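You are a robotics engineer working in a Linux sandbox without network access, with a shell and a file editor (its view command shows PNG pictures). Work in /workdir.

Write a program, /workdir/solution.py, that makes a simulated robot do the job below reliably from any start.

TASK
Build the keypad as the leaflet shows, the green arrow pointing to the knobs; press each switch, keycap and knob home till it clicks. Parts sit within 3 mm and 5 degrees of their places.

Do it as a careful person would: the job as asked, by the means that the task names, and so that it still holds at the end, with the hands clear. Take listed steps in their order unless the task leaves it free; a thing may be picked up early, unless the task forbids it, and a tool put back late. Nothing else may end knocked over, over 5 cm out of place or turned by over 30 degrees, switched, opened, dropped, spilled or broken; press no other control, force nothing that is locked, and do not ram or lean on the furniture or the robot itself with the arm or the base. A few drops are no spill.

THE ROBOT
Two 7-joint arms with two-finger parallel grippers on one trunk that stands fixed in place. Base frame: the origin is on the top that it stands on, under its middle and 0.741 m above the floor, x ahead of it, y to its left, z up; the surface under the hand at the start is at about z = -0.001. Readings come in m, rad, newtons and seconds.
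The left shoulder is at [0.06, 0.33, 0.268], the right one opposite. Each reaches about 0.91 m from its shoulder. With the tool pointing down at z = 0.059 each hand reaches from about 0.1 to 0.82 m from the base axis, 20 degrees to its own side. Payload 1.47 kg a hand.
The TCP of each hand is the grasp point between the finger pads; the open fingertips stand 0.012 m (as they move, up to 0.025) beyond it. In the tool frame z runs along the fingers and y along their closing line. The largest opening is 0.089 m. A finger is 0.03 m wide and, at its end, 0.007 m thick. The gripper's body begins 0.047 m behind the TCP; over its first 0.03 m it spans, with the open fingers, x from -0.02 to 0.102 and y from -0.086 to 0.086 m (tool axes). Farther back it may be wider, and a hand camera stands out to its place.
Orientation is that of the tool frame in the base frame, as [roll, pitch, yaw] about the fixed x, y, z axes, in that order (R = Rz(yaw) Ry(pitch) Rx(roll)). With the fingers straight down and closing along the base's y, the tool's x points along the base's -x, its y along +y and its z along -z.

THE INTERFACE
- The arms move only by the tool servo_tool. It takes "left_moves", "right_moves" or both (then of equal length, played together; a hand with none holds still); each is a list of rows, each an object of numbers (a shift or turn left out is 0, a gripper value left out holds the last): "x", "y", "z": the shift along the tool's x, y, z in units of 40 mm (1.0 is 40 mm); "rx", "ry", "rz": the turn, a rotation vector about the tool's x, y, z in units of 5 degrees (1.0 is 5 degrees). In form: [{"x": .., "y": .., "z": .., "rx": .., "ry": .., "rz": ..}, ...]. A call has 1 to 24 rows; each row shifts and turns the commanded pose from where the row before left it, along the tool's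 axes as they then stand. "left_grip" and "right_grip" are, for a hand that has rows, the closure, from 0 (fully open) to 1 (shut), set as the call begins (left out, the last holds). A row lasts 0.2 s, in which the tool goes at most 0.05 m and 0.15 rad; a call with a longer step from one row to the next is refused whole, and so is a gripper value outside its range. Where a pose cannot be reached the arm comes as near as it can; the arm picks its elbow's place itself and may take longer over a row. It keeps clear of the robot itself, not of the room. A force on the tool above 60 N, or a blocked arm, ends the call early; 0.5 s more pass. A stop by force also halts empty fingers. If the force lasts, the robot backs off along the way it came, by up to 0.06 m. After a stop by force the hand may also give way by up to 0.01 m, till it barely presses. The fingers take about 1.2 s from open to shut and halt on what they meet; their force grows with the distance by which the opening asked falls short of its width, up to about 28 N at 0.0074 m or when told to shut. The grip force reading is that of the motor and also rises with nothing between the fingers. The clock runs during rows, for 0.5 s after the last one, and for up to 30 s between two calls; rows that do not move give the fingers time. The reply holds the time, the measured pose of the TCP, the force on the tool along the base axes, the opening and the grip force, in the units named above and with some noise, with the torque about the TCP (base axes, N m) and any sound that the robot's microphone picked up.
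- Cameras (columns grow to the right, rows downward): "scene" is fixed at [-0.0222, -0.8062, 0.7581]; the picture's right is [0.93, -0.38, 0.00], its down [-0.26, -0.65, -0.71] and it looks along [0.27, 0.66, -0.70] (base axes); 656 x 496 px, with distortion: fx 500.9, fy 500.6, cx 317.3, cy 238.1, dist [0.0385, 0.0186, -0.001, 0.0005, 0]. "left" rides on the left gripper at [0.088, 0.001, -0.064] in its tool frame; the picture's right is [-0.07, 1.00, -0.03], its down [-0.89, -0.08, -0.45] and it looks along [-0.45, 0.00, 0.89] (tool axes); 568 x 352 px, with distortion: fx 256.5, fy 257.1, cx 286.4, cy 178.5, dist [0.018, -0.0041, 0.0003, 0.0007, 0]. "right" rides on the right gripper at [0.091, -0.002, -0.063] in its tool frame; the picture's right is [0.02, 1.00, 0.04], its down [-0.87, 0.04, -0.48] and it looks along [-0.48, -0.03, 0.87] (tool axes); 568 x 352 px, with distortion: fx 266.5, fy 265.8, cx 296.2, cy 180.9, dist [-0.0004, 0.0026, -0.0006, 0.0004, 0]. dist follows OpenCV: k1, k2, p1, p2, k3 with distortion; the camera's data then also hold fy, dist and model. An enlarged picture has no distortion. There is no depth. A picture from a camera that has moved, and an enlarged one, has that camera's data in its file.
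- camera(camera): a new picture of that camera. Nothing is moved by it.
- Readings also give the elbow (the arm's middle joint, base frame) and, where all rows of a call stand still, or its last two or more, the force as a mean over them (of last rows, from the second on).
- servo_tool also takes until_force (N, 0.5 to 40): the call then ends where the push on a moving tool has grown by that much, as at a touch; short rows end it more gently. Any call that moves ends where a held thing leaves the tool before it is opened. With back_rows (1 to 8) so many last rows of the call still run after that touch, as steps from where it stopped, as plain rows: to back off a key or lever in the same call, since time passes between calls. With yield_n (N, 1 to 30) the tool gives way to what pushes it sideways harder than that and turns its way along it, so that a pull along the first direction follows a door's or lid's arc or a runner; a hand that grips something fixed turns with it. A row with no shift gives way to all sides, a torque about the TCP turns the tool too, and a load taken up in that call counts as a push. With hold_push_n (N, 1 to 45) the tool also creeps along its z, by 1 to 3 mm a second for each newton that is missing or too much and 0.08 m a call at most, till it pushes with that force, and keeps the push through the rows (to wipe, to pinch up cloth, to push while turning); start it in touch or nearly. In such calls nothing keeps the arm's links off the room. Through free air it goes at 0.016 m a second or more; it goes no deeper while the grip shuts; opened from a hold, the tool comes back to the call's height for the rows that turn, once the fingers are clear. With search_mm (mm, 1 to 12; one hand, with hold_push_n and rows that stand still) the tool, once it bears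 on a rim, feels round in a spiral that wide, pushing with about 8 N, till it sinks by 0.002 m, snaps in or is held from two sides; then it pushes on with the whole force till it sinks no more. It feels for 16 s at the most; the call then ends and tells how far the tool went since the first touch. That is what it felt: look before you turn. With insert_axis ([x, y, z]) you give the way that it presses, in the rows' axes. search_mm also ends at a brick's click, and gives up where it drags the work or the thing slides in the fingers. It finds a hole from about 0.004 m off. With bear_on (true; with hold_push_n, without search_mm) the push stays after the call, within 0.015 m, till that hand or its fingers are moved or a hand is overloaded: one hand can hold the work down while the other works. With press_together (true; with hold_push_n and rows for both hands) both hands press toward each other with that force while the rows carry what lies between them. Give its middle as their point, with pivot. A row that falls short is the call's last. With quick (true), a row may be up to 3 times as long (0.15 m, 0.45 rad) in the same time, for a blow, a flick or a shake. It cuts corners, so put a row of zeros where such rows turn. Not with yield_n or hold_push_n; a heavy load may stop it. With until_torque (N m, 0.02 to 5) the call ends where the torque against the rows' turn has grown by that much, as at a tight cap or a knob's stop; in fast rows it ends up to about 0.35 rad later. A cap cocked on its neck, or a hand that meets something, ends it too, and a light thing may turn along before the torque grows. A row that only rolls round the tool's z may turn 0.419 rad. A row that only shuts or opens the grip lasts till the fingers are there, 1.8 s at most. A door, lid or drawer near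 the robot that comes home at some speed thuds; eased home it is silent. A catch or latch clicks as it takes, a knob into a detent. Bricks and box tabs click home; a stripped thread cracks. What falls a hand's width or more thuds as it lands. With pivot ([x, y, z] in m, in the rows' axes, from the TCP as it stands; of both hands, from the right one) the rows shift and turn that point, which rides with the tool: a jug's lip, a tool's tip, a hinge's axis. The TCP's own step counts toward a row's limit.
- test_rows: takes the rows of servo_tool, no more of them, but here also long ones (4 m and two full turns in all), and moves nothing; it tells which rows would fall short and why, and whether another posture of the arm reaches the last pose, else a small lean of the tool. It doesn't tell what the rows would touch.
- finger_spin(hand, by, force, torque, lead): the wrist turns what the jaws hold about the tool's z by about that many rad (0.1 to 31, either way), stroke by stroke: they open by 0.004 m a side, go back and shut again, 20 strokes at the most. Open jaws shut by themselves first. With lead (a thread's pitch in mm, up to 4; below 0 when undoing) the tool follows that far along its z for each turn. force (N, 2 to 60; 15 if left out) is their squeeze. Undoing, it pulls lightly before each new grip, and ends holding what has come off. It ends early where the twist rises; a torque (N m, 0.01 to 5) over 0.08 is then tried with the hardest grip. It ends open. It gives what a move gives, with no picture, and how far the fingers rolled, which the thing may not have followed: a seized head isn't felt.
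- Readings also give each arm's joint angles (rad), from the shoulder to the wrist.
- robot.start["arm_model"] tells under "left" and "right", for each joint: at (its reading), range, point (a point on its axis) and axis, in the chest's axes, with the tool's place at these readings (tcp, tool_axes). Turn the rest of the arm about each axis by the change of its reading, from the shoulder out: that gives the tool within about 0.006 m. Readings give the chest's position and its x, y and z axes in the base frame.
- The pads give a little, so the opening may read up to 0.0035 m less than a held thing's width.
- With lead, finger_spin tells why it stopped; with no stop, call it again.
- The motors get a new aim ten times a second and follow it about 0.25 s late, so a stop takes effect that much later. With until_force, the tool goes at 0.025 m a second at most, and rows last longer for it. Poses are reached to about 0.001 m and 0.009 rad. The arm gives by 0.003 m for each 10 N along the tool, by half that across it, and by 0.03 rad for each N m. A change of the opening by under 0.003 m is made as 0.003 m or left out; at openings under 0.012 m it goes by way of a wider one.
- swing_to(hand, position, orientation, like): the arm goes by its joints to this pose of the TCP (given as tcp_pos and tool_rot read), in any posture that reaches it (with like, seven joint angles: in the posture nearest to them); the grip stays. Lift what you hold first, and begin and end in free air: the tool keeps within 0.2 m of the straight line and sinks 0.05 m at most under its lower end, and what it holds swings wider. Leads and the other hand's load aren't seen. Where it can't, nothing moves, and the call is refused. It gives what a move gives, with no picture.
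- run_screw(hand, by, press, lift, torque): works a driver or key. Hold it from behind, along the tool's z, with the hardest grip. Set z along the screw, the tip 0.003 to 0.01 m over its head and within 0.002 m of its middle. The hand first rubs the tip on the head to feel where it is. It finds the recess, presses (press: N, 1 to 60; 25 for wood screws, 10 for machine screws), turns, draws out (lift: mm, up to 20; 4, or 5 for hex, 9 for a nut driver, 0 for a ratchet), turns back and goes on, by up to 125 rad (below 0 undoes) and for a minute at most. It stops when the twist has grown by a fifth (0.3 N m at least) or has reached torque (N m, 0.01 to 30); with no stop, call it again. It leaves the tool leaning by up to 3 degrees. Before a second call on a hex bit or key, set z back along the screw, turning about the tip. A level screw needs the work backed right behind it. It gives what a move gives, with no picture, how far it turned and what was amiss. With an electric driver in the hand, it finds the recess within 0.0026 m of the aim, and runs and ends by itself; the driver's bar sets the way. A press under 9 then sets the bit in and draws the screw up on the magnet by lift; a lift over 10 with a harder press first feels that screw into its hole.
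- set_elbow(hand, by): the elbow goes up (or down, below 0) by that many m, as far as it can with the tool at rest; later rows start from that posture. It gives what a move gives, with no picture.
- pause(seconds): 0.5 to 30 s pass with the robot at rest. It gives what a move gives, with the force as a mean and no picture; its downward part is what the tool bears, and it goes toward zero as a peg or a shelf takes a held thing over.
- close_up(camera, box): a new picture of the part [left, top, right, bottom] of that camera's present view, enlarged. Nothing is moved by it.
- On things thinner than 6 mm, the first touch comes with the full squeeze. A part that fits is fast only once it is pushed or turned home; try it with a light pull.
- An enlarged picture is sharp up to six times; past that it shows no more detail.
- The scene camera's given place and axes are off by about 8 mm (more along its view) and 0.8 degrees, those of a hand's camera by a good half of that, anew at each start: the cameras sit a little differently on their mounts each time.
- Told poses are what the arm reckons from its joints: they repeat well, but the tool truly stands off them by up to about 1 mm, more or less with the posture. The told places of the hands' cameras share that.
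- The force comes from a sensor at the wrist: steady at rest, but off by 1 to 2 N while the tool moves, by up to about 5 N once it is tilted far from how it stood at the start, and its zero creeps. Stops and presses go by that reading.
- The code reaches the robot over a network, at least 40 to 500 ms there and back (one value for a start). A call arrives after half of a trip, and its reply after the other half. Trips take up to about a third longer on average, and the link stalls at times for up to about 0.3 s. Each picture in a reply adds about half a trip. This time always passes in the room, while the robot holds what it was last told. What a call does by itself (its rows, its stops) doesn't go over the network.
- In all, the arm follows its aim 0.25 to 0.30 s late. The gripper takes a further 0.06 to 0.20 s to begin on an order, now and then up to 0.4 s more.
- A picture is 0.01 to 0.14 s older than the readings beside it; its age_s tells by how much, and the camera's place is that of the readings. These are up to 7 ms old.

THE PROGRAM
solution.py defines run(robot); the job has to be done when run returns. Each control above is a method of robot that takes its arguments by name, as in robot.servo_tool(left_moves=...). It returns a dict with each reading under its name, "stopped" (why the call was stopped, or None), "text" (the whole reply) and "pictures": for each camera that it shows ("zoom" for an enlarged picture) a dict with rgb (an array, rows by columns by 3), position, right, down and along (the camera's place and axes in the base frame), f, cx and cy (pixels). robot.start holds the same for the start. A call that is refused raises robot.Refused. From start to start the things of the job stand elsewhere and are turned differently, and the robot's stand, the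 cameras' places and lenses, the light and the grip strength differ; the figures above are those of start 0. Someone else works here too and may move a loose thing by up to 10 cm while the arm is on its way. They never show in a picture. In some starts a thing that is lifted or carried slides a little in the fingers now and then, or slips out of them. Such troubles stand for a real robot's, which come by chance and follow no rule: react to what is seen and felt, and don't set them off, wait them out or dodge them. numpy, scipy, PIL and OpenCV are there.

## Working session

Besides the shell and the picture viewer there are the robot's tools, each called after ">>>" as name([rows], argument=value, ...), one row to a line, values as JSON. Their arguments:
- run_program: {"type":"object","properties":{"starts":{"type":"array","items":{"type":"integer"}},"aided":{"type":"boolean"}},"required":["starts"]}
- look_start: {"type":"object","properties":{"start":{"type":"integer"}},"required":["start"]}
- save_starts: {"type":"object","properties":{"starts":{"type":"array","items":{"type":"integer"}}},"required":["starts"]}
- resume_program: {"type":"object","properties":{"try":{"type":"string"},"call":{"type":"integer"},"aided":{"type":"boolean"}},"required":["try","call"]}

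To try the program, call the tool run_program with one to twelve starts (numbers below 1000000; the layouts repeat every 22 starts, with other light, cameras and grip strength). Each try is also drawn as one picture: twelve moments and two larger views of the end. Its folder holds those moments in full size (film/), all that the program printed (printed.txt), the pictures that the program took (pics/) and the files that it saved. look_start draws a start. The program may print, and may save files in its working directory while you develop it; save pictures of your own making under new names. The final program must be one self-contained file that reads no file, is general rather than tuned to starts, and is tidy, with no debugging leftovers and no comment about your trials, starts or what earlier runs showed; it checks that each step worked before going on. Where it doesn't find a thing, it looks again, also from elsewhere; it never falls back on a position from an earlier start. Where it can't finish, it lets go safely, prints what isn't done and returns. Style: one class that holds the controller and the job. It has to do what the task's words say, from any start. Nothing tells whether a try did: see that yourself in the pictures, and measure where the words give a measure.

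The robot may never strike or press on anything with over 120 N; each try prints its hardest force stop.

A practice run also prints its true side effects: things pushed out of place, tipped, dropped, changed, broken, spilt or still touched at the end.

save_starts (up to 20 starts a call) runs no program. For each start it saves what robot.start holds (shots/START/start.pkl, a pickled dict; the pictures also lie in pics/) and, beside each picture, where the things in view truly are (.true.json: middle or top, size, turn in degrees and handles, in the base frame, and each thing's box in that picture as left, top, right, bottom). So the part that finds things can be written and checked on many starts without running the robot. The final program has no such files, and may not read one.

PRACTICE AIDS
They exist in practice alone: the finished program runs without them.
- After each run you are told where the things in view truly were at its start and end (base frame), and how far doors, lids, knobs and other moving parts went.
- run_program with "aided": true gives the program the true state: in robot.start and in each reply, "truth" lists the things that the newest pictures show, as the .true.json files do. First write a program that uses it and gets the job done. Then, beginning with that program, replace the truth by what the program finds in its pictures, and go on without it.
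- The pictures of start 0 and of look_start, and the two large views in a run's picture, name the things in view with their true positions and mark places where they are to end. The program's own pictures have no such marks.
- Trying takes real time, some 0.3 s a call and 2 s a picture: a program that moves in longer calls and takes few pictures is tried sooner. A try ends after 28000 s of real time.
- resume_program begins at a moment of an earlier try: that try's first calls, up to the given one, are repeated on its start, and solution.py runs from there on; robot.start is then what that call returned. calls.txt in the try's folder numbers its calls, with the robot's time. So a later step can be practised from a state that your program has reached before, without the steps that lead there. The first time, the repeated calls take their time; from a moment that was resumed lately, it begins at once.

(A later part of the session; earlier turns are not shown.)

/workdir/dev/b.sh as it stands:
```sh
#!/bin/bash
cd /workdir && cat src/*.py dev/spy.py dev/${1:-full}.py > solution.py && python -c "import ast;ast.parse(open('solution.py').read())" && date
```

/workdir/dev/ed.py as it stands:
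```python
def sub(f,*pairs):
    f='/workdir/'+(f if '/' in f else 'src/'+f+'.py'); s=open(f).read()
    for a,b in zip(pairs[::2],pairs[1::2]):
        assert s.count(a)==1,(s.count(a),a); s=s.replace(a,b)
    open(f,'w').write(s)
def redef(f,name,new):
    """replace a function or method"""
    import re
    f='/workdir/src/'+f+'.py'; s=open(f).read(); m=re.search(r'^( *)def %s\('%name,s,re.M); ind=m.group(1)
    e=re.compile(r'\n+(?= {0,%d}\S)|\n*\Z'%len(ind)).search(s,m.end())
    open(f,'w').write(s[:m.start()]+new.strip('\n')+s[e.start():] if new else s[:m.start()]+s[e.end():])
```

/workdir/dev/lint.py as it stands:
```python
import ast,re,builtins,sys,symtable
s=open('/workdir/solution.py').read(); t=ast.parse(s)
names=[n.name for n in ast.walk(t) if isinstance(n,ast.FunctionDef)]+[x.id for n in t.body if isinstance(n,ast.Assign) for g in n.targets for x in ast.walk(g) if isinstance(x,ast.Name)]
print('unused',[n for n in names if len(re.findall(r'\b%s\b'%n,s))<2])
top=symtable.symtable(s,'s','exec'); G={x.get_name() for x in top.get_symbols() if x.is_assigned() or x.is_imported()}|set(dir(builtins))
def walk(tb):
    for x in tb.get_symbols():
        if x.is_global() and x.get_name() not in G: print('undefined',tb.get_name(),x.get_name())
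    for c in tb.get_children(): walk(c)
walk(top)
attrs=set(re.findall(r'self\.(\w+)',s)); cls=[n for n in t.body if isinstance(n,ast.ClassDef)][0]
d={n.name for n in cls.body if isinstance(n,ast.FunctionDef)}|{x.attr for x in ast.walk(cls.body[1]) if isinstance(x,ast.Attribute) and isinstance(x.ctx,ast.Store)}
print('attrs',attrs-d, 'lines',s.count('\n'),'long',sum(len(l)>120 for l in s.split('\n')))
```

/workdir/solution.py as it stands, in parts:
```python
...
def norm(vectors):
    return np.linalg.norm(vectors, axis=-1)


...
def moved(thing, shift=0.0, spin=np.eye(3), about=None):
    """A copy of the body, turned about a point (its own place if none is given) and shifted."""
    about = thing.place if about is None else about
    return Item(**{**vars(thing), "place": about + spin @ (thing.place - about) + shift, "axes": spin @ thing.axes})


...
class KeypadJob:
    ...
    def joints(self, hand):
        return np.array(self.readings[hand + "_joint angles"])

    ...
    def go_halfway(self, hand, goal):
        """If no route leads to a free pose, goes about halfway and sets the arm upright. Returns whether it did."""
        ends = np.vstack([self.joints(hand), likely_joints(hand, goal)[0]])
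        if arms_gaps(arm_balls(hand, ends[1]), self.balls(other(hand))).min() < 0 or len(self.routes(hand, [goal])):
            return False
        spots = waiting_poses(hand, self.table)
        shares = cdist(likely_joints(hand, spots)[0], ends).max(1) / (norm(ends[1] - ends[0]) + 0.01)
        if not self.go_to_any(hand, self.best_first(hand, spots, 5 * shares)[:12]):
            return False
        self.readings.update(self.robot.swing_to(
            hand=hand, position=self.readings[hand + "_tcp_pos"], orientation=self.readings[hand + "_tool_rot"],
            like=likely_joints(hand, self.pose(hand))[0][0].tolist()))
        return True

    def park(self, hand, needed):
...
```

```bash
cd /workdir; cat src/b_leaflet.py src/c_shapes.py
```

```text
# ---------------------------------------------------------------- the leaflet

# Printed colours of the keys and knobs, relative to the grey of the printed case.
PRINTED = {"red": (1.25, 0.45, 0.45), "yellow": (1.3, 0.95, 0.3), "green": (0.45, 0.85, 0.5),
           "blue": (0.4, 0.6, 1.2), "purple": (0.8, 0.45, 1.1), "white": (1.3, 1.3, 1.3),
           "black": (0.45, 0.45, 0.45), "knob": (1.35, 0.95, 0.3)}
PANEL_HALF = np.array([0.07, 0.0427])
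# The leaflet's frame: origin in the middle of its foot, x to the reader's right, y away from the reader.
PANEL_PLACE = np.array([0.121, 0.03, 0.056])
LEAFLET_SIZE = np.array([0.43, 0.2, 0.265])
LEAFLET_LEAN = np.radians(60)


def read_panel(rgb, quad):
    """Reads a quad as the leaflet's plan of the keypad: (misfit, the colour of each socket, the plan's grey)."""
    plan = np.float32(SQUARE * CASE_HALF * (1, -1))
    to_picture = cv2.getPerspectiveTransform(plan, np.float32(quad))

    def colour(centres, offsets):
        pixels = cv2.perspectiveTransform(np.float32(centres[:, None] + offsets), to_picture)
        return np.median(sample(rgb, pixels).astype(float) + 1, axis=1)

    ring = np.vstack([SQUARE * 4.5, (SQUARE + np.roll(SQUARE, 1, 0)) * 2.7]) * MM
    bare = colour(np.array([(x, y) for x in (-65, -30, 0, 35, 70) for y in (-42, 0, 42)]) * MM, SQUARE * MM)
    grey = np.median(bare, axis=0)
    cost = norm(colour(SOCKETS, ring)[:, None] / grey - np.array([PRINTED[name] for name in COLOURS]))
    sockets, names = linear_sum_assignment(cost)
    misfit = (cost[sockets, names].mean() + 0.5 * norm(colour(SHAFTS, ring) / grey - PRINTED["knob"]).mean()
              + norm(bare / grey - 1).mean())
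    return misfit, [COLOURS[k] for k in names], grey


def find_panel(view):
    """The best match for the leaflet's plan in a view, or None."""
    grey = cv2.GaussianBlur(cv2.cvtColor(view.rgb, cv2.COLOR_RGB2GRAY), (0, 0), 0.7)
    best = None
    for quad in dark_quads(grey, 30 * 1.1 ** np.arange(21), 300, 5):
        for k in range(4):
            corners = np.roll(quad, k, 0)
            misfit, colours, plate = read_panel(view.rgb, corners)
            if misfit < (best.misfit if best else 0.7):
                best = Item(view=view, corners=corners, misfit=misfit, colours=colours, grey=plate)
    return best


def locate_leaflet(panels):
    """The leaflet's frame, from views of its plan."""
    def misses(x):
        axes = turn("z", x[3]) @ turn("x", x[4])
        corners = x[:3] + lifted(SQUARE * PANEL_HALF * (1, -1) * x[5], 0) @ axes.T
        terms = [(x[2] - PANEL_PLACE[2]) / 0.005, (x[4] - LEAFLET_LEAN) / 0.01, (x[5] - 1) / 0.025]
        for panel in panels:
            off = project(panel.view, corners) - panel.corners
            terms += [*(off - off.mean(0)).ravel(), *off.mean(0) / (0.02 * panel.view.focal)]
        return np.array(terms)

    middle = on_level(panels[0].view, panels[0].corners.mean(0), PANEL_PLACE[2])
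    foot = on_level(panels[0].view, panels[0].corners[[3, 2]], 0.015)
    yaw = np.arctan2(*(foot[1] - foot[0])[1::-1])
    x = least_squares(misses, [*middle, yaw, LEAFLET_LEAN, 1.0], x_scale=0.01).x
    axes = turn("z", x[3])
    return Item(origin=lifted(x[:3] - axes @ PANEL_PLACE, 0.0), axes=axes)


# ---------------------------------------------------------------- shapes
# A shape is a set of convex solids and of closed lines that show on them, with its origin in the middle
# of its foot. A body is a shape with a place, axes and a scale.

def circle(count=24):
    angles = np.arange(count) * 2 * np.pi / count
    return np.stack([np.cos(angles), np.sin(angles)], -1)


def cross(length, width):
    arm = np.array([(width, -width), (length, -width), (length, width)])
    return np.vstack([arm @ turn("z", k * np.pi / 2)[:2, :2].T for k in range(4)])


def diagonal(figure):
    return figure @ turn("z", np.pi / 4)[:2, :2]


def hull_of(corners):
    return Item(corners=corners, planes=np.unique(ConvexHull(corners).equations.round(7), axis=0))


def solid(section, *levels):
    """The hull of a section that is scaled anew at each level: pairs of (size, height) in mm."""
    return hull_of(np.vstack([lifted(section * size, z) for size, z in levels]) * MM)


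def block(*corners):
    """The hull of boxes, each given by two opposite corners in mm."""
    return hull_of(np.array([corner for ends in zip(corners[::2], corners[1::2])
                             for corner in itertools.product(*zip(*ends))]) * MM)


def shape(solids, *lines):
    """Lines are pairs of (figure, height) in mm."""
    return Item(solids=solids, lines=[lifted(figure, z) * MM for figure, z in lines],
                corners=np.vstack([one.corners for one in solids] or [np.zeros(3)]))


SYMBOLS = {"red": [circle() * 3.23], "yellow": [diagonal(SQUARE * 3.11)], "black": [SQUARE * 3.09],
           "green": [np.array([(4.54, 0), (-3.21, 4.12), (-3.21, -4.12)])], "blue": [cross(4.35, 1.04)],
           "purple": [diagonal(cross(5.05, 0.99))], "white": [circle() * 4.04, circle() * 2.6]}
CAP = solid(SQUARE, (9, 0), (9, 5.4), (7.3, 13.6))
KNOB = solid(circle(), (11.1, 0), (11.1, 15.8), (10.1, 17.1))
SHAPES = {
    **{colour: shape([CAP], *((figure, 13.8) for figure in figures)) for colour, figures in SYMBOLS.items()},
    "fallen cap": shape([CAP], (SQUARE * 9, 0)),
    "fallen knob": shape([KNOB], (circle() * 11.1, 0), (circle() * 3.2, 0), (circle() * 10.1, 17.1)),
    "switch": shape([solid(SQUARE, (5.7, 0), (6.9, 2.3), (6.9, 6.8)), solid(SQUARE, (7.83, 6.8), (7.83, 7.4)),
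                     solid(SQUARE, (7.25, 7.4), (6.3, 13)), solid(SQUARE * (1.97, 0.6), (1, 13), (1, 16.8)),
                     solid(SQUARE * (0.6, 1.97), (1, 13), (1, 16.8))]),
    "knob": shape([KNOB], (circle() * 10.1, 17.1)),
    "case": shape([solid(SQUARE * CASE_HALF / MM, (1, -CASE_HEIGHT / MM), (1, 0))], (SQUARE * CASE_HALF / MM, 0)),
    "plate": shape([], (SQUARE * CASE_HALF / MM, 0)),
    "hole": shape([], (SQUARE * 7.0, 0)),
    "shaft": shape([solid(circle(12), (3, 2), (3, 11.5), (2, 12.5))]),
    "finger": shape([block((-15.3, -0.2, -9), (15.3, 7.5, 24.8)), block((-12, 2, -14), (12, 14, 16)),
                     block((-10, 2, -18), (10, 19, -4), (-12, 1, -47), (12, 45, -42))])}
# A spot on each part's top (distance from the middle along the diagonals and height, in mm) and its tint.
TINTS = {"red": (5, 13.8, (1, 0.33, 0.38)), "yellow": (5, 13.8, (1, 0.82, 0.22)), "green": (5, 13.8, (0.5, 1, 0.55)),
         "blue": (5, 13.8, (0.28, 0.52, 1)), "purple": (5.6, 13.8, (0.66, 0.4, 1)), "white": (5, 13.8, (1, 1, 1)),
         "black": (5, 13.8, (1, 1, 1)), "switch": (0.3, 16.8, (1, 0.48, 0.3)), "knob": (4, 17.1, (1, 0.78, 0.3))}
# Spots all over a switch, which is dark below its flange and light above.
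SWITCH_SKIN = np.vstack([lifted(circle(4) * radius, z)
                         for radius, z in [(3.5, -0.2), (7.1, 3), (7.1, 5), (7.1, 10.5), (4.5, 13.2)]]) * MM


def body(kind, place, axes, scale):
    return Item(kind=kind, shape=SHAPES[kind], place=np.array(place, float), axes=axes, scale=scale, tip=0)


def moved(thing, shift=0.0, spin=np.eye(3), about=None):
    """A copy of the body, turned about a point (its own place if none is given) and shifted."""
    about = thing.place if about is None else about
    return Item(**{**vars(thing), "place": about + spin @ (thing.place - about) + shift, "axes": spin @ thing.axes})


def in_room(thing, points):
    return thing.place + thing.scale * np.asarray(points) @ thing.axes.T


def on_body(thing, points):
    return (points - thing.place) @ thing.axes / thing.scale


def yaw_of(thing):
    return np.arctan2(-thing.axes[0, 1], thing.axes[1, 1])


def fingers(tcp, axes, gap):
    return [body("finger", tcp + side * gap / 2 * axes[:, 1], axes * (side, side, 1), 1.0) for side in (1, -1)]


def hidden(eye, points, things):
    """Which points lie in or behind one of these bodies."""
    covered = np.zeros(len(points), bool)
    for thing in things:
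        start, ends = on_body(thing, eye), on_body(thing, points)
        for planes in (one.planes for one in thing.shape.solids):
            rate = (ends - start) @ planes[:, :3].T + 1e-12
            crossing = -(planes[:, :3] @ start + planes[:, 3] + 0.03 * MM) / rate
            enters = np.where(rate < 0, crossing, 0).max(1)
            covered |= enters < np.minimum(np.where(rate > 0, crossing, 1).min(1), 1)
    return covered


def edges_of(eye, things, spacing, blinds=()):
    """Points along the edges that show from the eye, with their directions and the index of their body."""
    segments, owners = [], []
    for index, thing in enumerate(things):
        loops = [in_room(thing, line) for line in thing.shape.lines]
        screen = Rotation.align_vectors([UP], [thing.place - eye])[0].as_matrix()
        for corners in (in_room(thing, one.corners) for one in thing.shape.solids):
            seen = (corners - eye) @ screen.T
            flat = np.float32(seen[:, :2] / np.maximum(seen[:, 2:], 1e-3))
            loops.append(corners[cv2.convexHull(flat, returnPoints=False).ravel()])
        segments += [np.stack([loop, np.roll(loop, -1, 0) - loop], 1) for loop in loops]
        owners += [index] * sum(map(len, loops))
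    starts, runs = np.vstack(segments).transpose(1, 0, 2)
    ends = np.cumsum(norm(runs))
    marks = np.arange(spacing / 2, ends[-1], spacing)
    which = np.searchsorted(ends, marks)
    along = unit(runs)[which]
    points = starts[which] + runs[which] + along * (marks - ends[which])[:, None]
    shown = ~hidden(eye, points, [*things, *blinds])
    return Item(points=points[shown], along=along[shown], owner=np.array(owners)[which][shown])


# ---------------------------------------------------------------- finding shapes in pictures

def tones(view):
    """The picture on a logarithmic scale, on which an edge is as strong in shadow as in light."""
    return np.log(view.rgb.astype(np.float32) + 12)


def plan_of(view, middle, half, cell):
    """The view's tones laid on the level plane through a point: rows run along y, columns along x."""
    steps = np.arange(-round(half / cell), round(half / cell) + 1) * cell
    points = middle + lifted(np.stack(np.meshgrid(steps, steps), -1), 0)
    pixels = project(view, points)
    blur = 0.4 * cell * view.focal[0] / norm(middle - view.position)
    return sample(cv2.GaussianBlur(tones(view), (0, 0), max(blur, 0.5)), pixels), points, in_picture(view, pixels)


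def covered_cells(view, points):
    """Which cells of a plan lie behind one of the view's blinds."""
    return np.uint8(hidden(view.position, points.reshape(-1, 3), view.blinds).reshape(points.shape[:2]))


def edge_field(plan):
    """How clearly an edge runs through each cell, as a vector at twice the angle of its normal."""
    gx, gy = (cv2.Scharr(plan, -1, *order, scale=1 / 16) for order in ((1, 0), (0, 1)))
    field = np.dstack([(gx * gx - gy * gy).sum(2), 2 * (gx * gy).sum(2)])
    return field / ((gx * gx + gy * gy).sum(2)[..., None] + 0.1 ** 2)


def search(view, guesses, span, cell, count=1, masked=False):
    """Slides each guess, a list of bodies, over the level about its place. Returns the best (score, bodies)."""
    middle = guesses[0][0].place
    eye = view.position
    stencils = []
    for things in guesses:
        edges = edges_of(eye, things, 1.5 * cell)
        flat, ahead = ((eye + (points - eye) * (middle[2] - eye[2]) / (points[:, 2:] - eye[2]) - middle)[:, :2]
                       for points in (edges.points, edges.points + 0.1 * MM * edges.along))
        angle = 2 * np.arctan2(*(ahead - flat).T[::-1])
        stencils.append(((flat / cell).round().astype(int), -np.stack([np.cos(angle), np.sin(angle)], -1)))
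    reach = max(abs(cells).max() for cells, _ in stencils)
    slide = round(span / cell)
    plan, points, shown = plan_of(view, middle, (slide + reach) * cell, cell)
    if masked:
        shown &= cv2.dilate(covered_cells(view, points), np.ones((3, 3))) == 0
    field = np.float32(edge_field(plan) * shown[..., None])
    scores = []
    for cells, directions in stencils:
        stencil = np.zeros((2 * reach + 1, 2 * reach + 1, 2), np.float32)
        np.add.at(stencil, (cells[:, 1] + reach, cells[:, 0] + reach), directions / len(cells))
        scores.append(cv2.matchTemplate(field, stencil, cv2.TM_CCORR))
    scores, found = np.array(scores), []
    for _ in range(count):
        k, row, column = np.unravel_index(scores.argmax(), scores.shape)
        shift = np.array([column - slide, row - slide, 0]) * cell
        found.append((scores.max(), [moved(thing, shift) for thing in guesses[k]]))
        scores[:, max(row - 8, 0):row + 9, max(column - 8, 0):column + 9] = -1
    return found


def match_edges(view, things, window, spacing):
    """Finds each edge point's counterpart in the picture, no farther off than the window."""
    edges = edges_of(view.position, things, spacing, view.blinds)
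    pixels = project(view, edges.points)
    inside = in_picture(view, pixels, 4)
    points, pixels = edges.points[inside], pixels[inside]
    along = unit(project(view, points + 0.1 * MM * edges.along[inside]) - pixels)
    across = along[:, ::-1] * (1, -1)
    density = view.focal[0] / norm(things[0].place - view.position)
    reach = max(window * density, 1.5)
    offsets = np.arange(-np.ceil(2 * reach) - 3, np.ceil(2 * reach) + 4) / 2
    gap = strength = np.zeros(0)
    if len(points):
        smooth = cv2.GaussianBlur(view.rgb, (0, 0), 0.7)
        lines = pixels[:, None] + offsets[:, None] * across[:, None]
        profile = np.mean([sample(smooth, lines + k * along[:, None]) for k in (-1.5, 0, 1.5)], axis=0)
        step = norm(profile[:, 4:] - profile[:, :-4])
        before, here, after = step[:, :-2], step[:, 1:-1], step[:, 2:]
        contrast = (here >= before) * (here > after) * here / (norm(profile[:, 3:-3]) + 30)
        merit = contrast / (contrast + 0.1) * (1 - 0.5 * (offsets[3:-3] / reach) ** 2)
        best = np.arange(len(points)), merit.argmax(1)
        fraction = np.clip((after - before) / (2 * here - after - before + 1e-6), -1, 1)[best]
        gap = offsets[3:-3][best[1]] + 0.25 * fraction
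        strength = contrast[best] ** 2 / (contrast[best] ** 2 + 0.035 ** 2)
    return Item(view=view, points=points, owner=edges.owner[inside], across=across, density=density,
                found=pixels + gap[:, None] * across, gap=gap, strength=strength)


def misses(match, points, view=None):
    """By how many pixels these points miss the edges that were found for them."""
    return ((project(view or match.view, points) - match.found) * match.across).sum(-1)


def support(match):
    """For each edge point, how well the picture bears it out (0 to 1)."""
    return match.strength * (abs(match.gap) < max(0.3 * MM * match.density, 0.9))


LEVEL = np.eye(6)[[0, 1, 5]] * [[5 * MM], [5 * MM], [0.2]]


def refine(view, things, freedom=LEVEL, windows=(1.2, 0.8, 0.5, 0.3), spacing=0.6 * MM):
    """Moves the bodies as one till their edges lie on those of the view, within ever smaller windows (in mm).

    Each row of the freedom is a likely motion: a shift and a rotation vector.
    """
    for window in windows:
        match = match_edges(view, things, window * MM, spacing)
        about = things[0].place
        now = misses(match, match.points)
        nudged = [match.points + motion[:3] + np.cross(motion[3:], match.points - about) for motion in 0.01 * freedom]
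        slopes = np.stack([(misses(match, points) - now) / 0.01 for points in nudged], -1)
        spread = max(0.3 * window * MM * match.density, 0.4)
        amounts = np.zeros(len(freedom))
        for _ in range(8):
            weighted = slopes.T * match.strength / (spread ** 2 + (now + slopes @ amounts) ** 2) / 10
            amounts = np.linalg.solve(weighted @ slopes + np.eye(len(freedom)), -weighted @ now)
        motion = amounts @ freedom
        things = [moved(thing, motion[:3], Rotation.from_rotvec(motion[3:]).as_matrix(), about) for thing in things]
    return things
```

```bash
cd /workdir; cat src/d_find.py src/e_arm.py
```

```text
# ---------------------------------------------------------------- finding the parts and the case

# How high over the plate the foot of a part is once it has clicked home.
SEATED = {"hole": 0.0, "shaft": 0.0, "switch": -6.1 * MM, "knob": 1.6 * MM, **dict.fromkeys(COLOURS, 5 * MM)}
# By how many degrees a part that has fallen over may lie tipped.
TIPS = {"switch": (103, 78, 90, 139), "knob": (90, 180), **dict.fromkeys(COLOURS, (101, 180))}
GLARE = 0.7


def symmetry(kind, tip=0):
    """The smallest turn about the vertical after which a part looks the same."""
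    if tip % 180 or kind == "green" and not tip:
        return 2 * np.pi
    return np.radians(15) if kind == "knob" else np.pi / 2


def top_of(part):
    return in_room(part, UP * part.shape.corners[:, 2].max())


def middle_of(part):
    return (part.place + top_of(part)) / 2


def foot_of(part):
    """The point under a part's middle on the level on which it rests."""
    return lifted(middle_of(part), in_room(part, part.shape.corners)[:, 2].min())


def crest_of(part):
    """The point over a part's middle on the level of its highest corner."""
    return lifted(middle_of(part), in_room(part, part.shape.corners)[:, 2].max())


def resting(kind, foot, yaw, tip, scale):
    """A part that stands on a spot, or lies there tipped by so many degrees toward its yaw."""
    part = body(kind, foot, turn("z", yaw) @ turn("y", np.radians(tip)), scale)
    part.tip = tip
    if tip and kind != "switch":
        part.shape = SHAPES["fallen knob" if kind == "knob" else "fallen cap"]
    return moved(part, foot - foot_of(part))


def seated(case, seat, kind):
    return body(kind, in_room(case, lifted(SEATS[seat], SEATED[kind])), case.axes, case.scale)


def assembly(case, stacks):
    """The plate and what shows of each seat's stack of parts."""
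    return [case] + [seated(case, seat, kind) for seat, stack in enumerate(stacks) for kind in stack[1:] or stack]


def case_shift(before, after):
    return norm(in_room(after, lifted(SEATS, 0)) - in_room(before, lifted(SEATS, 0))).max()


def colours_at(view, points):
    return sample(cv2.blur(view.rgb, (3, 3)), project(view, points)[None])[0]


def off_colour(view, part, leeway):
    """How much its colours in the picture count against a part. A tint may be off by the leeway, as under glare."""
    if part.tip and part.kind == "switch":
        skin = in_room(part, SWITCH_SKIN)
        ground = np.median(colours_at(view, middle_of(part) + lifted(0.019 * circle(), 0)).mean(1))
        wrong = (colours_at(view, skin).mean(1) < 0.5 * ground) != (SWITCH_SKIN[:, 2] < 7 * MM)
        shown = ~hidden(view.position, skin, [part])
        red, green, _ = colours_at(view, in_room(part, [15.8 * MM * UP]))[0]
        return 0.4 * max(wrong[shown].mean() - 0.3, 0) + 0.06 * (red < 1.5 * green)
    spot, height, tint = TINTS[part.kind]
    colour = np.median(colours_at(view, in_room(part, lifted(SQUARE * spot, height) * MM)), axis=0) + 1
    return max(norm(colour / colour.max() - tint) - leeway, 0)


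def likeness(view, part, leeway):
    """How well the picture bears out this part, by its outline, its mark and its colour: near 1 if it is there.

    Edges that cover each other in the picture count as one.
    """
    match = match_edges(view, [part], 0.5 * MM, 0.6 * MM)
    if len(match.points) < 40:
        return 0.0
    pixels = project(view, match.points)
    weights = 1 / np.maximum(1 - cdist(pixels, pixels) / (MM * match.density), 0).sum(1)
    on_mark = norm(on_body(part, match.points)[:, :2]) < 5.5 * MM
    shares = [np.average(support(match)[group], weights=weights[group])
              for group in (on_mark, ~on_mark) if group.sum() > 5]
    return (min(shares) + np.mean(shares)) / 2 - off_colour(view, part, leeway)


def share_shown(view, part):
    """How much of a part's outline lies in the picture and behind no blind."""
    points = edges_of(view.position, [part], MM).points
    return (in_picture(view, project(view, points)) & ~hidden(view.position, points, view.blinds)).mean()


def likeliest(things):
    return max(things, key=lambda thing: thing.likeness)


def find_part(view, kind, foot, scale, span, leeway=0.3, tip=0):
    """The best match for a part of this kind that rests near a spot, with its likeness."""
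    yaws = np.arange(0, symmetry(kind, tip) - 0.01, np.pi / 24)
    guess = search(view, [[resting(kind, foot, yaw, tip, scale)] for yaw in yaws], span, 0.6 * MM, masked=True)[0][1][0]
    found = []
    for flip in (0, np.pi) if tip % 180 else (0,):
        part = refine(view, [moved(guess, spin=turn("z", flip), about=middle_of(guess))])[0]
        part.likeness = likeness(view, part, leeway)
        found.append(part)
    return likeliest(found)


def identify(view, kinds, foot, scale, span, leeway=0.3):
    """The best match near a spot among these kinds. A part is taken to lie only if that fits clearly better."""
    found = [find_part(view, kind, foot, scale, span, leeway) for kind in kinds]
    for part in sorted(found, key=lambda part: -part.likeness)[:2]:
        found += [find_part(view, part.kind, foot, scale, span, leeway, tip) for tip in TIPS[part.kind]]
    return max(found, key=lambda part: part.likeness - (0.1 if part.tip else 0.0))


def find_held(view, part, axes):
    """The part between the fingers, with its likeness. It may have slid and turned on their pads."""
    freedom = np.vstack([np.hstack([axes.T * [[2 * MM], [0.5 * MM], [2 * MM]], np.zeros((3, 3))]),
                         np.hstack([np.zeros((3, 3)), axes.T * [[0.01], [0.05], [0.01]]])])
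    corners = in_room(part, part.shape.corners)

    def fitted(guess):
        found = refine(view, guess, freedom)[0]
        found.likeness = likeness(view, found, GLARE) - 15 * norm(in_room(found, part.shape.corners) - corners).mean()
        return found

    best = fitted([part])
    for pitch in np.radians([0, -10, 10, -20, 20, -32, 32]):
        if best.likeness > 0.72:
            break
        spin = Rotation.from_rotvec(pitch * axes[:, 1]).as_matrix()
        guesses = [[moved(part, -sunk * MM * UP, spin, middle_of(part))] for sunk in (0, 3, 6, -3)]
        best = likeliest([best, fitted(search(view, guesses, 9 * MM, 0.5 * MM)[0][1])])
    return best


def small_things(view, z):
    """Places on the level z where the view shows something small with edges all round, the clearest first."""
    plan, points, shown = plan_of(view, on_level(view, view.centre, z), 0.36, 1.5 * MM)
    gx, gy = (cv2.Scharr(plan, -1, *order, scale=1 / 16) for order in ((1, 0), (0, 1)))
    power = (gx * gx + gy * gy).sum(2) + 0.25 ** 2
    xx, xy, yy = (cv2.GaussianBlur(shown * product.sum(2) / power, (0, 0), 6)
                  for product in (gx * gx, gx * gy, gy * gy))
    roundness = (xx + yy) / 2 - np.hypot((xx - yy) / 2, xy)
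    peaks = (roundness > 0.03) & (roundness == cv2.dilate(roundness, np.ones((15, 15), np.uint8)))
    return points[peaks][np.argsort(-roundness[peaks])]


def is_bare(view, places):
    """For each of these places on the table, whether the view shows no edge within a hand's room of it."""
    middle = places.mean(0)
    plan, points, shown = plan_of(view, middle, abs(places - middle).max() + 0.035, 1.5 * MM)
    covered = covered_cells(view, points)
    edges = (norm(edge_field(plan)) > 0.55) & (cv2.dilate(covered, np.ones((9, 9))) == 0)
    clutter = cv2.blur(np.float32(edges + 0.02 * (covered | ~shown)), (39, 39))
    return sample(clutter, (places - points[0, 0])[None, :, :2] / (1.5 * MM))[0] < 0.01


def edges_near(view, point):
    """Points on a point's level, and near it, where the view shows an edge that belongs to none of its blinds."""
    plan, points, shown = plan_of(view, point, 0.035, MM)
    beyond = 2 * points - view.position
    covered = cv2.dilate(covered_cells(view, beyond) | ~shown, np.ones((7, 7)))
    return points[(norm(edge_field(plan)) > 0.8) & (covered == 0)]


def case_likeness(match):
    """How well the picture bears out the plate's rim and, above all, the seats."""
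    rim, seats = support(match)[match.owner == 0], support(match)[match.owner > 0]
    return 0.3 * rim.sum() / (len(rim) + 3) + 0.7 * seats.sum() / (len(seats) + 3)


def fit_case(view, case, stacks, span, rough):
    """The case near a guess, with its likeness. A rough fit allows for a camera that is not yet calibrated."""
    guesses = [assembly(body("plate", case.place, turn("z", yaw) @ case.axes, scale), stacks)
               for yaw in np.radians([0, -1, 1, -2, 2])
               for scale in case.scale * (1.03 ** np.arange(-6, 7) if rough else np.ones(1))]
    found = search(view, guesses, span, MM)[0][1][0]
    place = view.position + (found.place - view.position) * case.scale / found.scale
    freedom = np.diag([5 * MM, 5 * MM, 5 * MM, 0.015, 0.015, 0.1] if rough else [5 * MM, 5 * MM, MM, 0.003, 0.003, 0.1])
    things = assembly(body("plate", place, found.axes, case.scale), stacks)
    things = refine(view, things, freedom, (1.5, 1.0, 0.6, 0.5), 1.2 * MM)
    match = match_edges(view, things, 0.5 * MM, 1.2 * MM)
    return Item(**vars(things[0]), likeness=case_likeness(match), seen=len(set(match.owner)) - 1)


def find_case(view, z, scale, stacks, rough):
    """The best match for the case anywhere in the view."""
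    middle = on_level(view, view.centre, z)
    guesses = [assembly(body("plate", middle, turn("z", yaw), scale), [["hole"]] * len(SOCKETS))
               for yaw in np.radians(np.arange(0, 360, 4))]
    return max((fit_case(view, moved(things[0], spin=turn("z", flip)), stacks, 6 * MM, rough)
                for _, things in search(view, guesses, 0.3, 3 * MM, count=2) for flip in (0, np.pi)),
               key=lambda case: case.likeness * min(case.seen, 5))


def fit_mount(sightings, plate_height=None, scale=None):
    """How a hand's camera sits on its mount, from pairs of (the case as one view showed it, its edges there).

    Returns the mount, the case, and the largest shift that a single view needed to agree with the others.
    """
    first = sightings[0][0]

    def case_of(x):
        return body("plate", first.place + x[6:9], turn("z", yaw_of(first) + x[9]), first.scale + x[10])

    def errors(x):
        case, jitters = case_of(x), x[11:].reshape(-1, 6)
        terms = [match.strength / 0.3 * misses(match, in_room(case, on_body(seen, match.points)),
                                               remounted(match.view.told, x[:6] + jitter))
                 for (seen, match), jitter in zip(sightings, jitters)]
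        height = 0.0 if plate_height is None else (case.place[2] - plate_height) / (0.1 * MM)
        size = (case.scale - 0.96) / 0.04 if scale is None else (case.scale - scale) / 0.0002
        return np.concatenate([*terms, *(jitters / np.repeat([0.15 * MM, 0.0005], 3)),
                               x[:6] / np.repeat([5 * MM, 0.01], 3), [height, size]])

    x = least_squares(errors, np.zeros(11 + 6 * len(sightings)), x_scale=MM).x
    return x[:6], case_of(x), norm(x[11:].reshape(-1, 6)[:, :3]).max()


# ---------------------------------------------------------------- the arms
# A hand's pose is (x, y, z, yaw, tilt): the place of its fingertips, the direction in which its camera
# stands out, and how far the fingertips are swung to that side from pointing straight down.

SHOULDER = {"left": np.array([0.06, 0.33, 0.268]), "right": np.array([0.06, -0.33, 0.268])}
JOINT_SIGNS = {"left": np.array([-1, 1, -1, 1, -1, 1, -1]), "right": np.ones(7)}
UPPER_ARM = np.array([0.0525, 0.0, 0.293])
FOREARM = np.array([-0.0775, 0.0, 0.3425])
WRIST_OFFSET = 0.076
HAND_LENGTH = 0.247
FINGERTIP = 0.0245
FINGER_HALF = 0.015
FULL_OPENING = 0.0889
ARM_GIVE = np.array([0.15, 0.15, 0.35]) * MM  # for each newton
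JOINT_LIMITS = np.array([2.95, 1.9, 2.95, 3.13, 2.95, 3.0, 2.92])

# Balls that cover the right shoulder, upper arm, forearm, wrist and tool: x, y, z in the link's frame, and the radius.
# The left arm is the mirror image of the right.
LINK_BALLS = {link: np.array(balls) * MM for link, balls in {
    1: [(0, 74, 0, 57), (0, 60, 80, 60)],
    2: [(0, 0, 125, 65), (10, 0, 210, 56), (53, 0, 293, 60), (52, -65, 293, 55)],
    3: [(-60, -56, 60, 55), (-77, 0, 110, 54), (-74, 0, 180, 48), (-74, -4, 245, 50)],
    5: [(0, 20, 0, 45), (-8, -35, 0, 50), (-75, 0, 0, 47), (-72, 0, 60, 47)],
    6: [(-3, 0, -128, 47), (0, 12, -85, 40), (0, -12, -85, 40), (0, 40, -55, 23), (0, -40, -55, 23),
        (60, 0, -90, 17), (92, 0, -79, 19),
        (0, 22, -26, 21), (0, -22, -26, 21), (0, 11, 14, 19), (0, -11, 14, 19)]}.items()}
RADII = np.vstack(list(LINK_BALLS.values()))[:, 3]
# The index of the first ball of the elbow, the forearm, the wrist and the fingers.
ELBOW_BALL, FOREARM_BALL, WRIST_BALL, FINGER_BALL = 4, 6, 10, 21
# Rods that cover the trunk and the arms' pedestals: both ends and the radius.
RODS = np.array([(32, 0, 28, -59, 0, 274, 20), (-21, 0, 0, 0, 0, 35, 50), (40, 0, 90, -300, 0, 700, 15),
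                 (78, 330, 60, 55, 330, 178, 67), (60, 330, 178, 60, 330, 266, 67),
                 (78, -330, 60, 55, -330, 178, 67), (60, -330, 178, 60, -330, 266, 67)]) * MM


def other(hand):
    return HANDS[1 - HANDS.index(hand)]


def pose_at(place, z, yaw, tilt=0.0):
    return np.array([place[0], place[1], z, yaw, tilt])


def raised(pose, by):
    return pose + (0, 0, by, 0, 0)


def heading(yaw):
    return np.array([np.cos(yaw), np.sin(yaw), 0.0])


def low_pose(point, yaw, tilt, ahead):
    """The pose, tilted by so many degrees, whose fingertips reach down to a point's level so many mm ahead of it."""
    tilt = np.radians(tilt)
    return pose_at(point + ahead * MM * heading(yaw), point[2] + FINGER_HALF * abs(np.sin(tilt)), yaw, tilt)


def waiting_poses(hand, table):
    """Poses in free air all round a shoulder."""
    return np.array([pose_at(SHOULDER[hand] + reach * heading(bearing), table + height, bearing + roll)
                     for reach in (0.26, 0.33, 0.42, 0.52) for bearing in np.radians(np.arange(-90, 91, 15))
                     for height in (0.1, 0.17, 0.33) for roll in np.radians([-120, -60, 0, 60, 120])])


def lowest_of(pose):
    """The level to which the fingertips reach down."""
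    return pose[2] - FINGER_HALF * abs(np.sin(pose[4]))


def tool_frames(poses):
    """TCPs and tool axes of an array of poses."""
    poses = np.atleast_2d(poses)
    axes = turn("z", poses[:, [3]]) @ np.diag([1.0, -1.0, -1.0]) @ turn("y", poses[:, [4]])
    return poses[:, :3] - FINGERTIP * axes[:, :, 2], axes


def pose_of(tcp, axes):
    yaw = np.arctan2(axes[0, 1], -axes[1, 1])
    return np.array([*tcp + FINGERTIP * axes[:, 2], yaw, np.arctan2(axes[:, 2] @ heading(yaw), -axes[2, 2])])


def held_by(part, tcp, axes):
    """The part in the frame of the tool."""
    return moved(part, -tcp, axes.T, tcp)


def poses_for(held, places, yaws):
    """The poses that stand a held part upright at these places and yaws."""
    tilt = np.arctan2(held.axes[0, 2], -held.axes[2, 2])
    (tcp,), (axes,) = tool_frames(pose_at((0, 0), 0, 0, tilt))
    carried = moved(held, tcp, axes, np.zeros(3))
    yaws = np.reshape(yaws, (-1, 1)) - yaw_of(carried)
    return np.hstack([places - turn("z", yaws) @ carried.place, yaws, np.full_like(yaws, tilt)])


def gaps_to(things, points):
    """A lower bound of each point's distance to the nearest of these bodies."""
    gaps = np.full(points.shape[:-1], np.inf)
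    for thing in things:
        for planes in (one.planes for one in thing.shape.solids):
            gaps = np.minimum(gaps, (on_body(thing, points) @ planes[:, :3].T + planes[:, 3]).max(-1))
    return gaps


def finger_room(poses, opening, things):
    """How far the open fingers keep from these bodies at each pose."""
    outline = np.array([(x * half, side * (opening / 2 + y), FINGERTIP - back) for side in (1, -1)
                        for x in np.linspace(-1, 1, 9)
                        for half, y, back in np.array([(15, 0, 0), (15, 7.5, 0), (12, 14, 9), (10, 19, 28)]) * MM])
    tcps, axes = tool_frames(poses)
    return gaps_to(things, tcps[:, None] + outline @ axes.transpose(0, 2, 1)).min(1)


def snagged(poses, opening, points):
    """How many of these points the open fingers would come down on at each pose."""
    tcps, axes = tool_frames(poses)
    x, y, z = np.moveaxis((points - tcps[:, None]) @ axes, -1, 0)
    return ((abs(x) < FINGER_HALF + MM) & (abs(abs(y) - opening / 2 - 5 * MM) < 9 * MM) & (z < FINGERTIP + MM)).sum(1)


def steps_along(path, length, angle):
    """Poses along a path, without its first, no farther apart than this length and angle."""
    steps = []
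    for a, b in zip(path, path[1:]):
        swing = norm(b[3:] - a[3:])
        count = np.ceil(max((norm(b[:3] - a[:3]) + FINGERTIP * abs(b[4] - a[4])) / length, swing / angle, 1))
        steps.append(np.linspace(a, b, int(count) + 1)[1:])
    return np.vstack(steps)


def rows_through(frame, frames):
    """The rows that take the tool from one frame through the others."""
    rows = []
    for (tcp, axes), (next_tcp, next_axes) in zip([frame] + frames, frames):
        shift = (next_tcp - tcp) @ axes / 0.04
        spin = Rotation.from_matrix(axes.T @ next_axes).as_rotvec(degrees=True) / 5
        rows.append(dict(zip(("x", "y", "z", "rx", "ry", "rz"), np.r_[shift, spin].round(6).tolist())))
    return rows


def arm_frames(hand, joints):
    """Origins and axes of the seven links, for an (n, 7) array of joint angles. The last is the tool's frame."""
    angles = np.atleast_2d(joints) * JOINT_SIGNS[hand]
    axes = list(itertools.accumulate((turn(a, angles[:, [k]]) for k, a in enumerate("zyzyzyz")), np.matmul))
    shoulder = np.tile(SHOULDER[hand], (len(angles), 1))
    elbow = shoulder + axes[2] @ UPPER_ARM
    wrist = elbow + axes[3] @ FOREARM
    tcp = wrist + axes[5] @ (-WRIST_OFFSET, 0.0, HAND_LENGTH)
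    return [shoulder] * 3 + [elbow, wrist, wrist, tcp], axes[:6] + [axes[6] * (-1, -1, 1)]


def arm_balls(hand, joints):
    """Centres of the balls that cover the arm."""
    origins, axes = arm_frames(hand, joints)
    mirror = (1, JOINT_SIGNS[hand][0], 1)
    return np.concatenate([origins[link][:, None] + (balls[:, :3] * mirror) @ axes[link].transpose(0, 2, 1)
                           for link, balls in LINK_BALLS.items()], axis=1)


def tracked_joints(hand, joints, paths):
    """The postures in which the arm follows each path of poses, if it moves its joints as little as it can."""
    joints = np.tile(joints, (len(paths), 1))
    postures = []
    for poses in paths.transpose(1, 0, 2):
        tcp, tool = tool_frames(poses)
        for _ in range(2):
            origins, axes = arm_frames(hand, joints)
            pivots = np.stack([link[:, :, 2 - k % 2] for k, link in enumerate(axes)], 1) * JOINT_SIGNS[hand][:, None]
            slopes = np.concatenate([np.cross(pivots, origins[6][:, None] - np.stack(origins, 1)), pivots], -1)
            error = np.hstack([tcp - origins[6], Rotation.from_matrix(tool @ axes[6].transpose(0, 2, 1)).as_rotvec()])
            pull = np.linalg.solve(slopes.transpose(0, 2, 1) @ slopes + 1e-5 * np.eye(6), error[..., None])
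            joints = joints + (slopes @ pull)[..., 0]
        postures.append(joints)
    return np.stack(postures, 1)


def likely_joints(hand, poses):
    """The most upright posture for each pose, and how awkward it is (infinite where there is none)."""
    def angle_about(axis, a, b):
        return np.arctan2((np.cross(a, b) * axis).sum(-1), (a * b).sum(-1))

    upper, fore = norm(UPPER_ARM), norm(FOREARM)
    upper_kink, fore_kink = np.arcsin(UPPER_ARM[0] / upper), np.arcsin(-FOREARM[0] / fore)
    tcp, axes = tool_frames(poses)
    x, y, z = axes.transpose(2, 0, 1)[:, :, None]
    root = tcp[:, None] - HAND_LENGTH * z - SHOULDER[hand]
    swivel = np.array([0, 0.2, -0.2, 0.5, -0.5, 0.9, -0.9, 1.3, -1.3, 1.7, -1.7])
    q7 = wrap(np.arctan2(-(root * y)[..., :2].sum(-1), (root * x)[..., :2].sum(-1)) + swivel)
    outward = np.cos(q7)[..., None] * x - np.sin(q7)[..., None] * y
    reach = root - WRIST_OFFSET * outward
    along, across = (reach * z).sum(-1), (reach * outward).sum(-1)
    cos_bend = (norm(reach) ** 2 - upper ** 2 - fore ** 2) / (2 * upper * fore)
    bend = np.arccos(np.clip(cos_bend, -1, 1))
    slant = np.arctan2(upper * np.sin(bend), fore + upper * np.cos(bend)) + fore_kink
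    cos_wrist = norm(reach) * np.cos(slant) / np.hypot(along, across)
    q4 = bend + upper_kink + fore_kink
    q6 = np.arctan2(across, along) - np.arccos(np.clip(cos_wrist, -1, 1))
    forearm = np.sin(q6)[..., None] * outward + np.cos(q6)[..., None] * z
    hinge = unit(np.cross(reach, forearm))
    q5 = angle_about(forearm, hinge, np.cross(outward, z))
    arm = np.cos(q4)[..., None] * forearm - np.sin(q4)[..., None] * np.cross(hinge, forearm)
    side = np.where((np.cross(UP, arm) * hinge).sum(-1) < 0, -1, 1)
    q2 = side * np.arccos(np.clip(arm[..., 2], -1, 1))
    q1 = np.arctan2(side * arm[..., 1], side * arm[..., 0])
    q3 = angle_about(arm, np.stack([-np.sin(q1), np.cos(q1), 0 * q1], -1), hinge)
    possible = (cos_bend < 0.99) & (abs(cos_wrist) < 1) & (q4 < JOINT_LIMITS[3]) & (abs(q7) < JOINT_LIMITS[6])
    awkward = np.where(possible, 2 * abs(hinge[..., 2]) + 0.5 * abs(swivel), np.inf)
    best = np.arange(len(tcp)), awkward.argmin(1)
    return np.stack([q1, q2, q3, q4, q5, q6, q7], -1)[best] * JOINT_SIGNS[hand], awkward[best]


def rods_gap(points):
    """Each point's distance to the fixed parts of the robot."""
    offsets, runs = points[..., None, :] - RODS[:, :3], RODS[:, 3:6] - RODS[:, :3]
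    shares = np.clip((offsets * runs).sum(-1) / norm(runs) ** 2, 0, 1)
    return (norm(offsets - shares[..., None] * runs) - RODS[:, 6]).min(-1)


def body_gap(balls):
    """How far each posture keeps from the fixed parts of the robot, and its hand from its own shoulder."""
    own = norm(balls[:, WRIST_BALL:, None] - balls[:, None, :2]) - RADII[WRIST_BALL:, None] - RADII[:2]
    return np.minimum(own.min((1, 2)), (rods_gap(balls[:, ELBOW_BALL:]) - RADII[ELBOW_BALL:]).min(1))


def arms_gaps(balls, other_balls):
    """How far each ball of one arm's postures keeps from all the given postures of the other.

    The robot doesn't keep its hands from each other by itself, so they count as nearer than they are.
    """
    reaches = RADII + RADII[:, None]
    reaches[WRIST_BALL:, WRIST_BALL:] += 0.03
    flat = balls.reshape(-1, 3)
    return np.min([(cdist(flat, one).reshape(-1, *reaches.shape) - reaches).min(2) for one in other_balls], axis=0)


def leaflet_gap(leaflet, points):
    """A lower bound of the distance to the leaflet and its stand."""
    x, y, z = np.moveaxis((points - leaflet.origin) @ leaflet.axes, -1, 0)
    front = z * np.cos(LEAFLET_LEAN) - y * np.sin(LEAFLET_LEAN)
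    profile = np.max([front, z - LEAFLET_SIZE[2], y - LEAFLET_SIZE[1]], axis=0)
    side = abs(x) - LEAFLET_SIZE[0] / 2
    return np.where((side > 0) & (profile > 0), np.hypot(side, profile), np.maximum(side, profile))


def likely_walls(leaflet, free_balls):
    """Planes (normals, offsets) beyond which a wall may stand: behind the leaflet and at the table's ends.

    The leaflet may stand askew, so each wall is taken at three angles. None cuts where the arms are.
    """
    normals, offsets = [], []
    sides = [(0, 0.75, 0.3), (90, 0.25, 0.1), (180, 0.7, 0.18)]
    for (angle, distance, elbow_room), skew in itertools.product(sides, (-10, 0, 10)):
        normal = leaflet.axes @ heading(np.radians(angle + skew))
        normals.append(normal)
        offsets.append(max(leaflet.origin @ normal + distance, (free_balls @ normal + RADII).max() + 0.01,
                           *(SHOULDER[hand] @ normal + elbow_room for hand in HANDS)))
    return np.array(normals), np.array(offsets)
```

```bash
cd /workdir; cp -r src old/src6; cat > /tmp/e.py <<'EOF'
exec(open('/workdir/dev/ed.py').read())
sub('f_ctrl',
'''"""If no route leads to a free pose, goes about halfway and sets the arm upright. Returns whether it did."""''',
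'''"""If no route leads to a free pose, goes about halfway and sets the arm upright. Returns whether it moved."""''',
'''[0][0].tolist()))
        return True
''','''[0][0].tolist()))
        return norm(self.joints(hand) - ends[0]) > 0.05
''')
EOF
python /tmp/e.py; cat src/*.py > solution.py; python dev/lint.py; dev/b.sh full
```

```text
unused ['__init__']
attrs set() lines 1972 long 0
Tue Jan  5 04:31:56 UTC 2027
```

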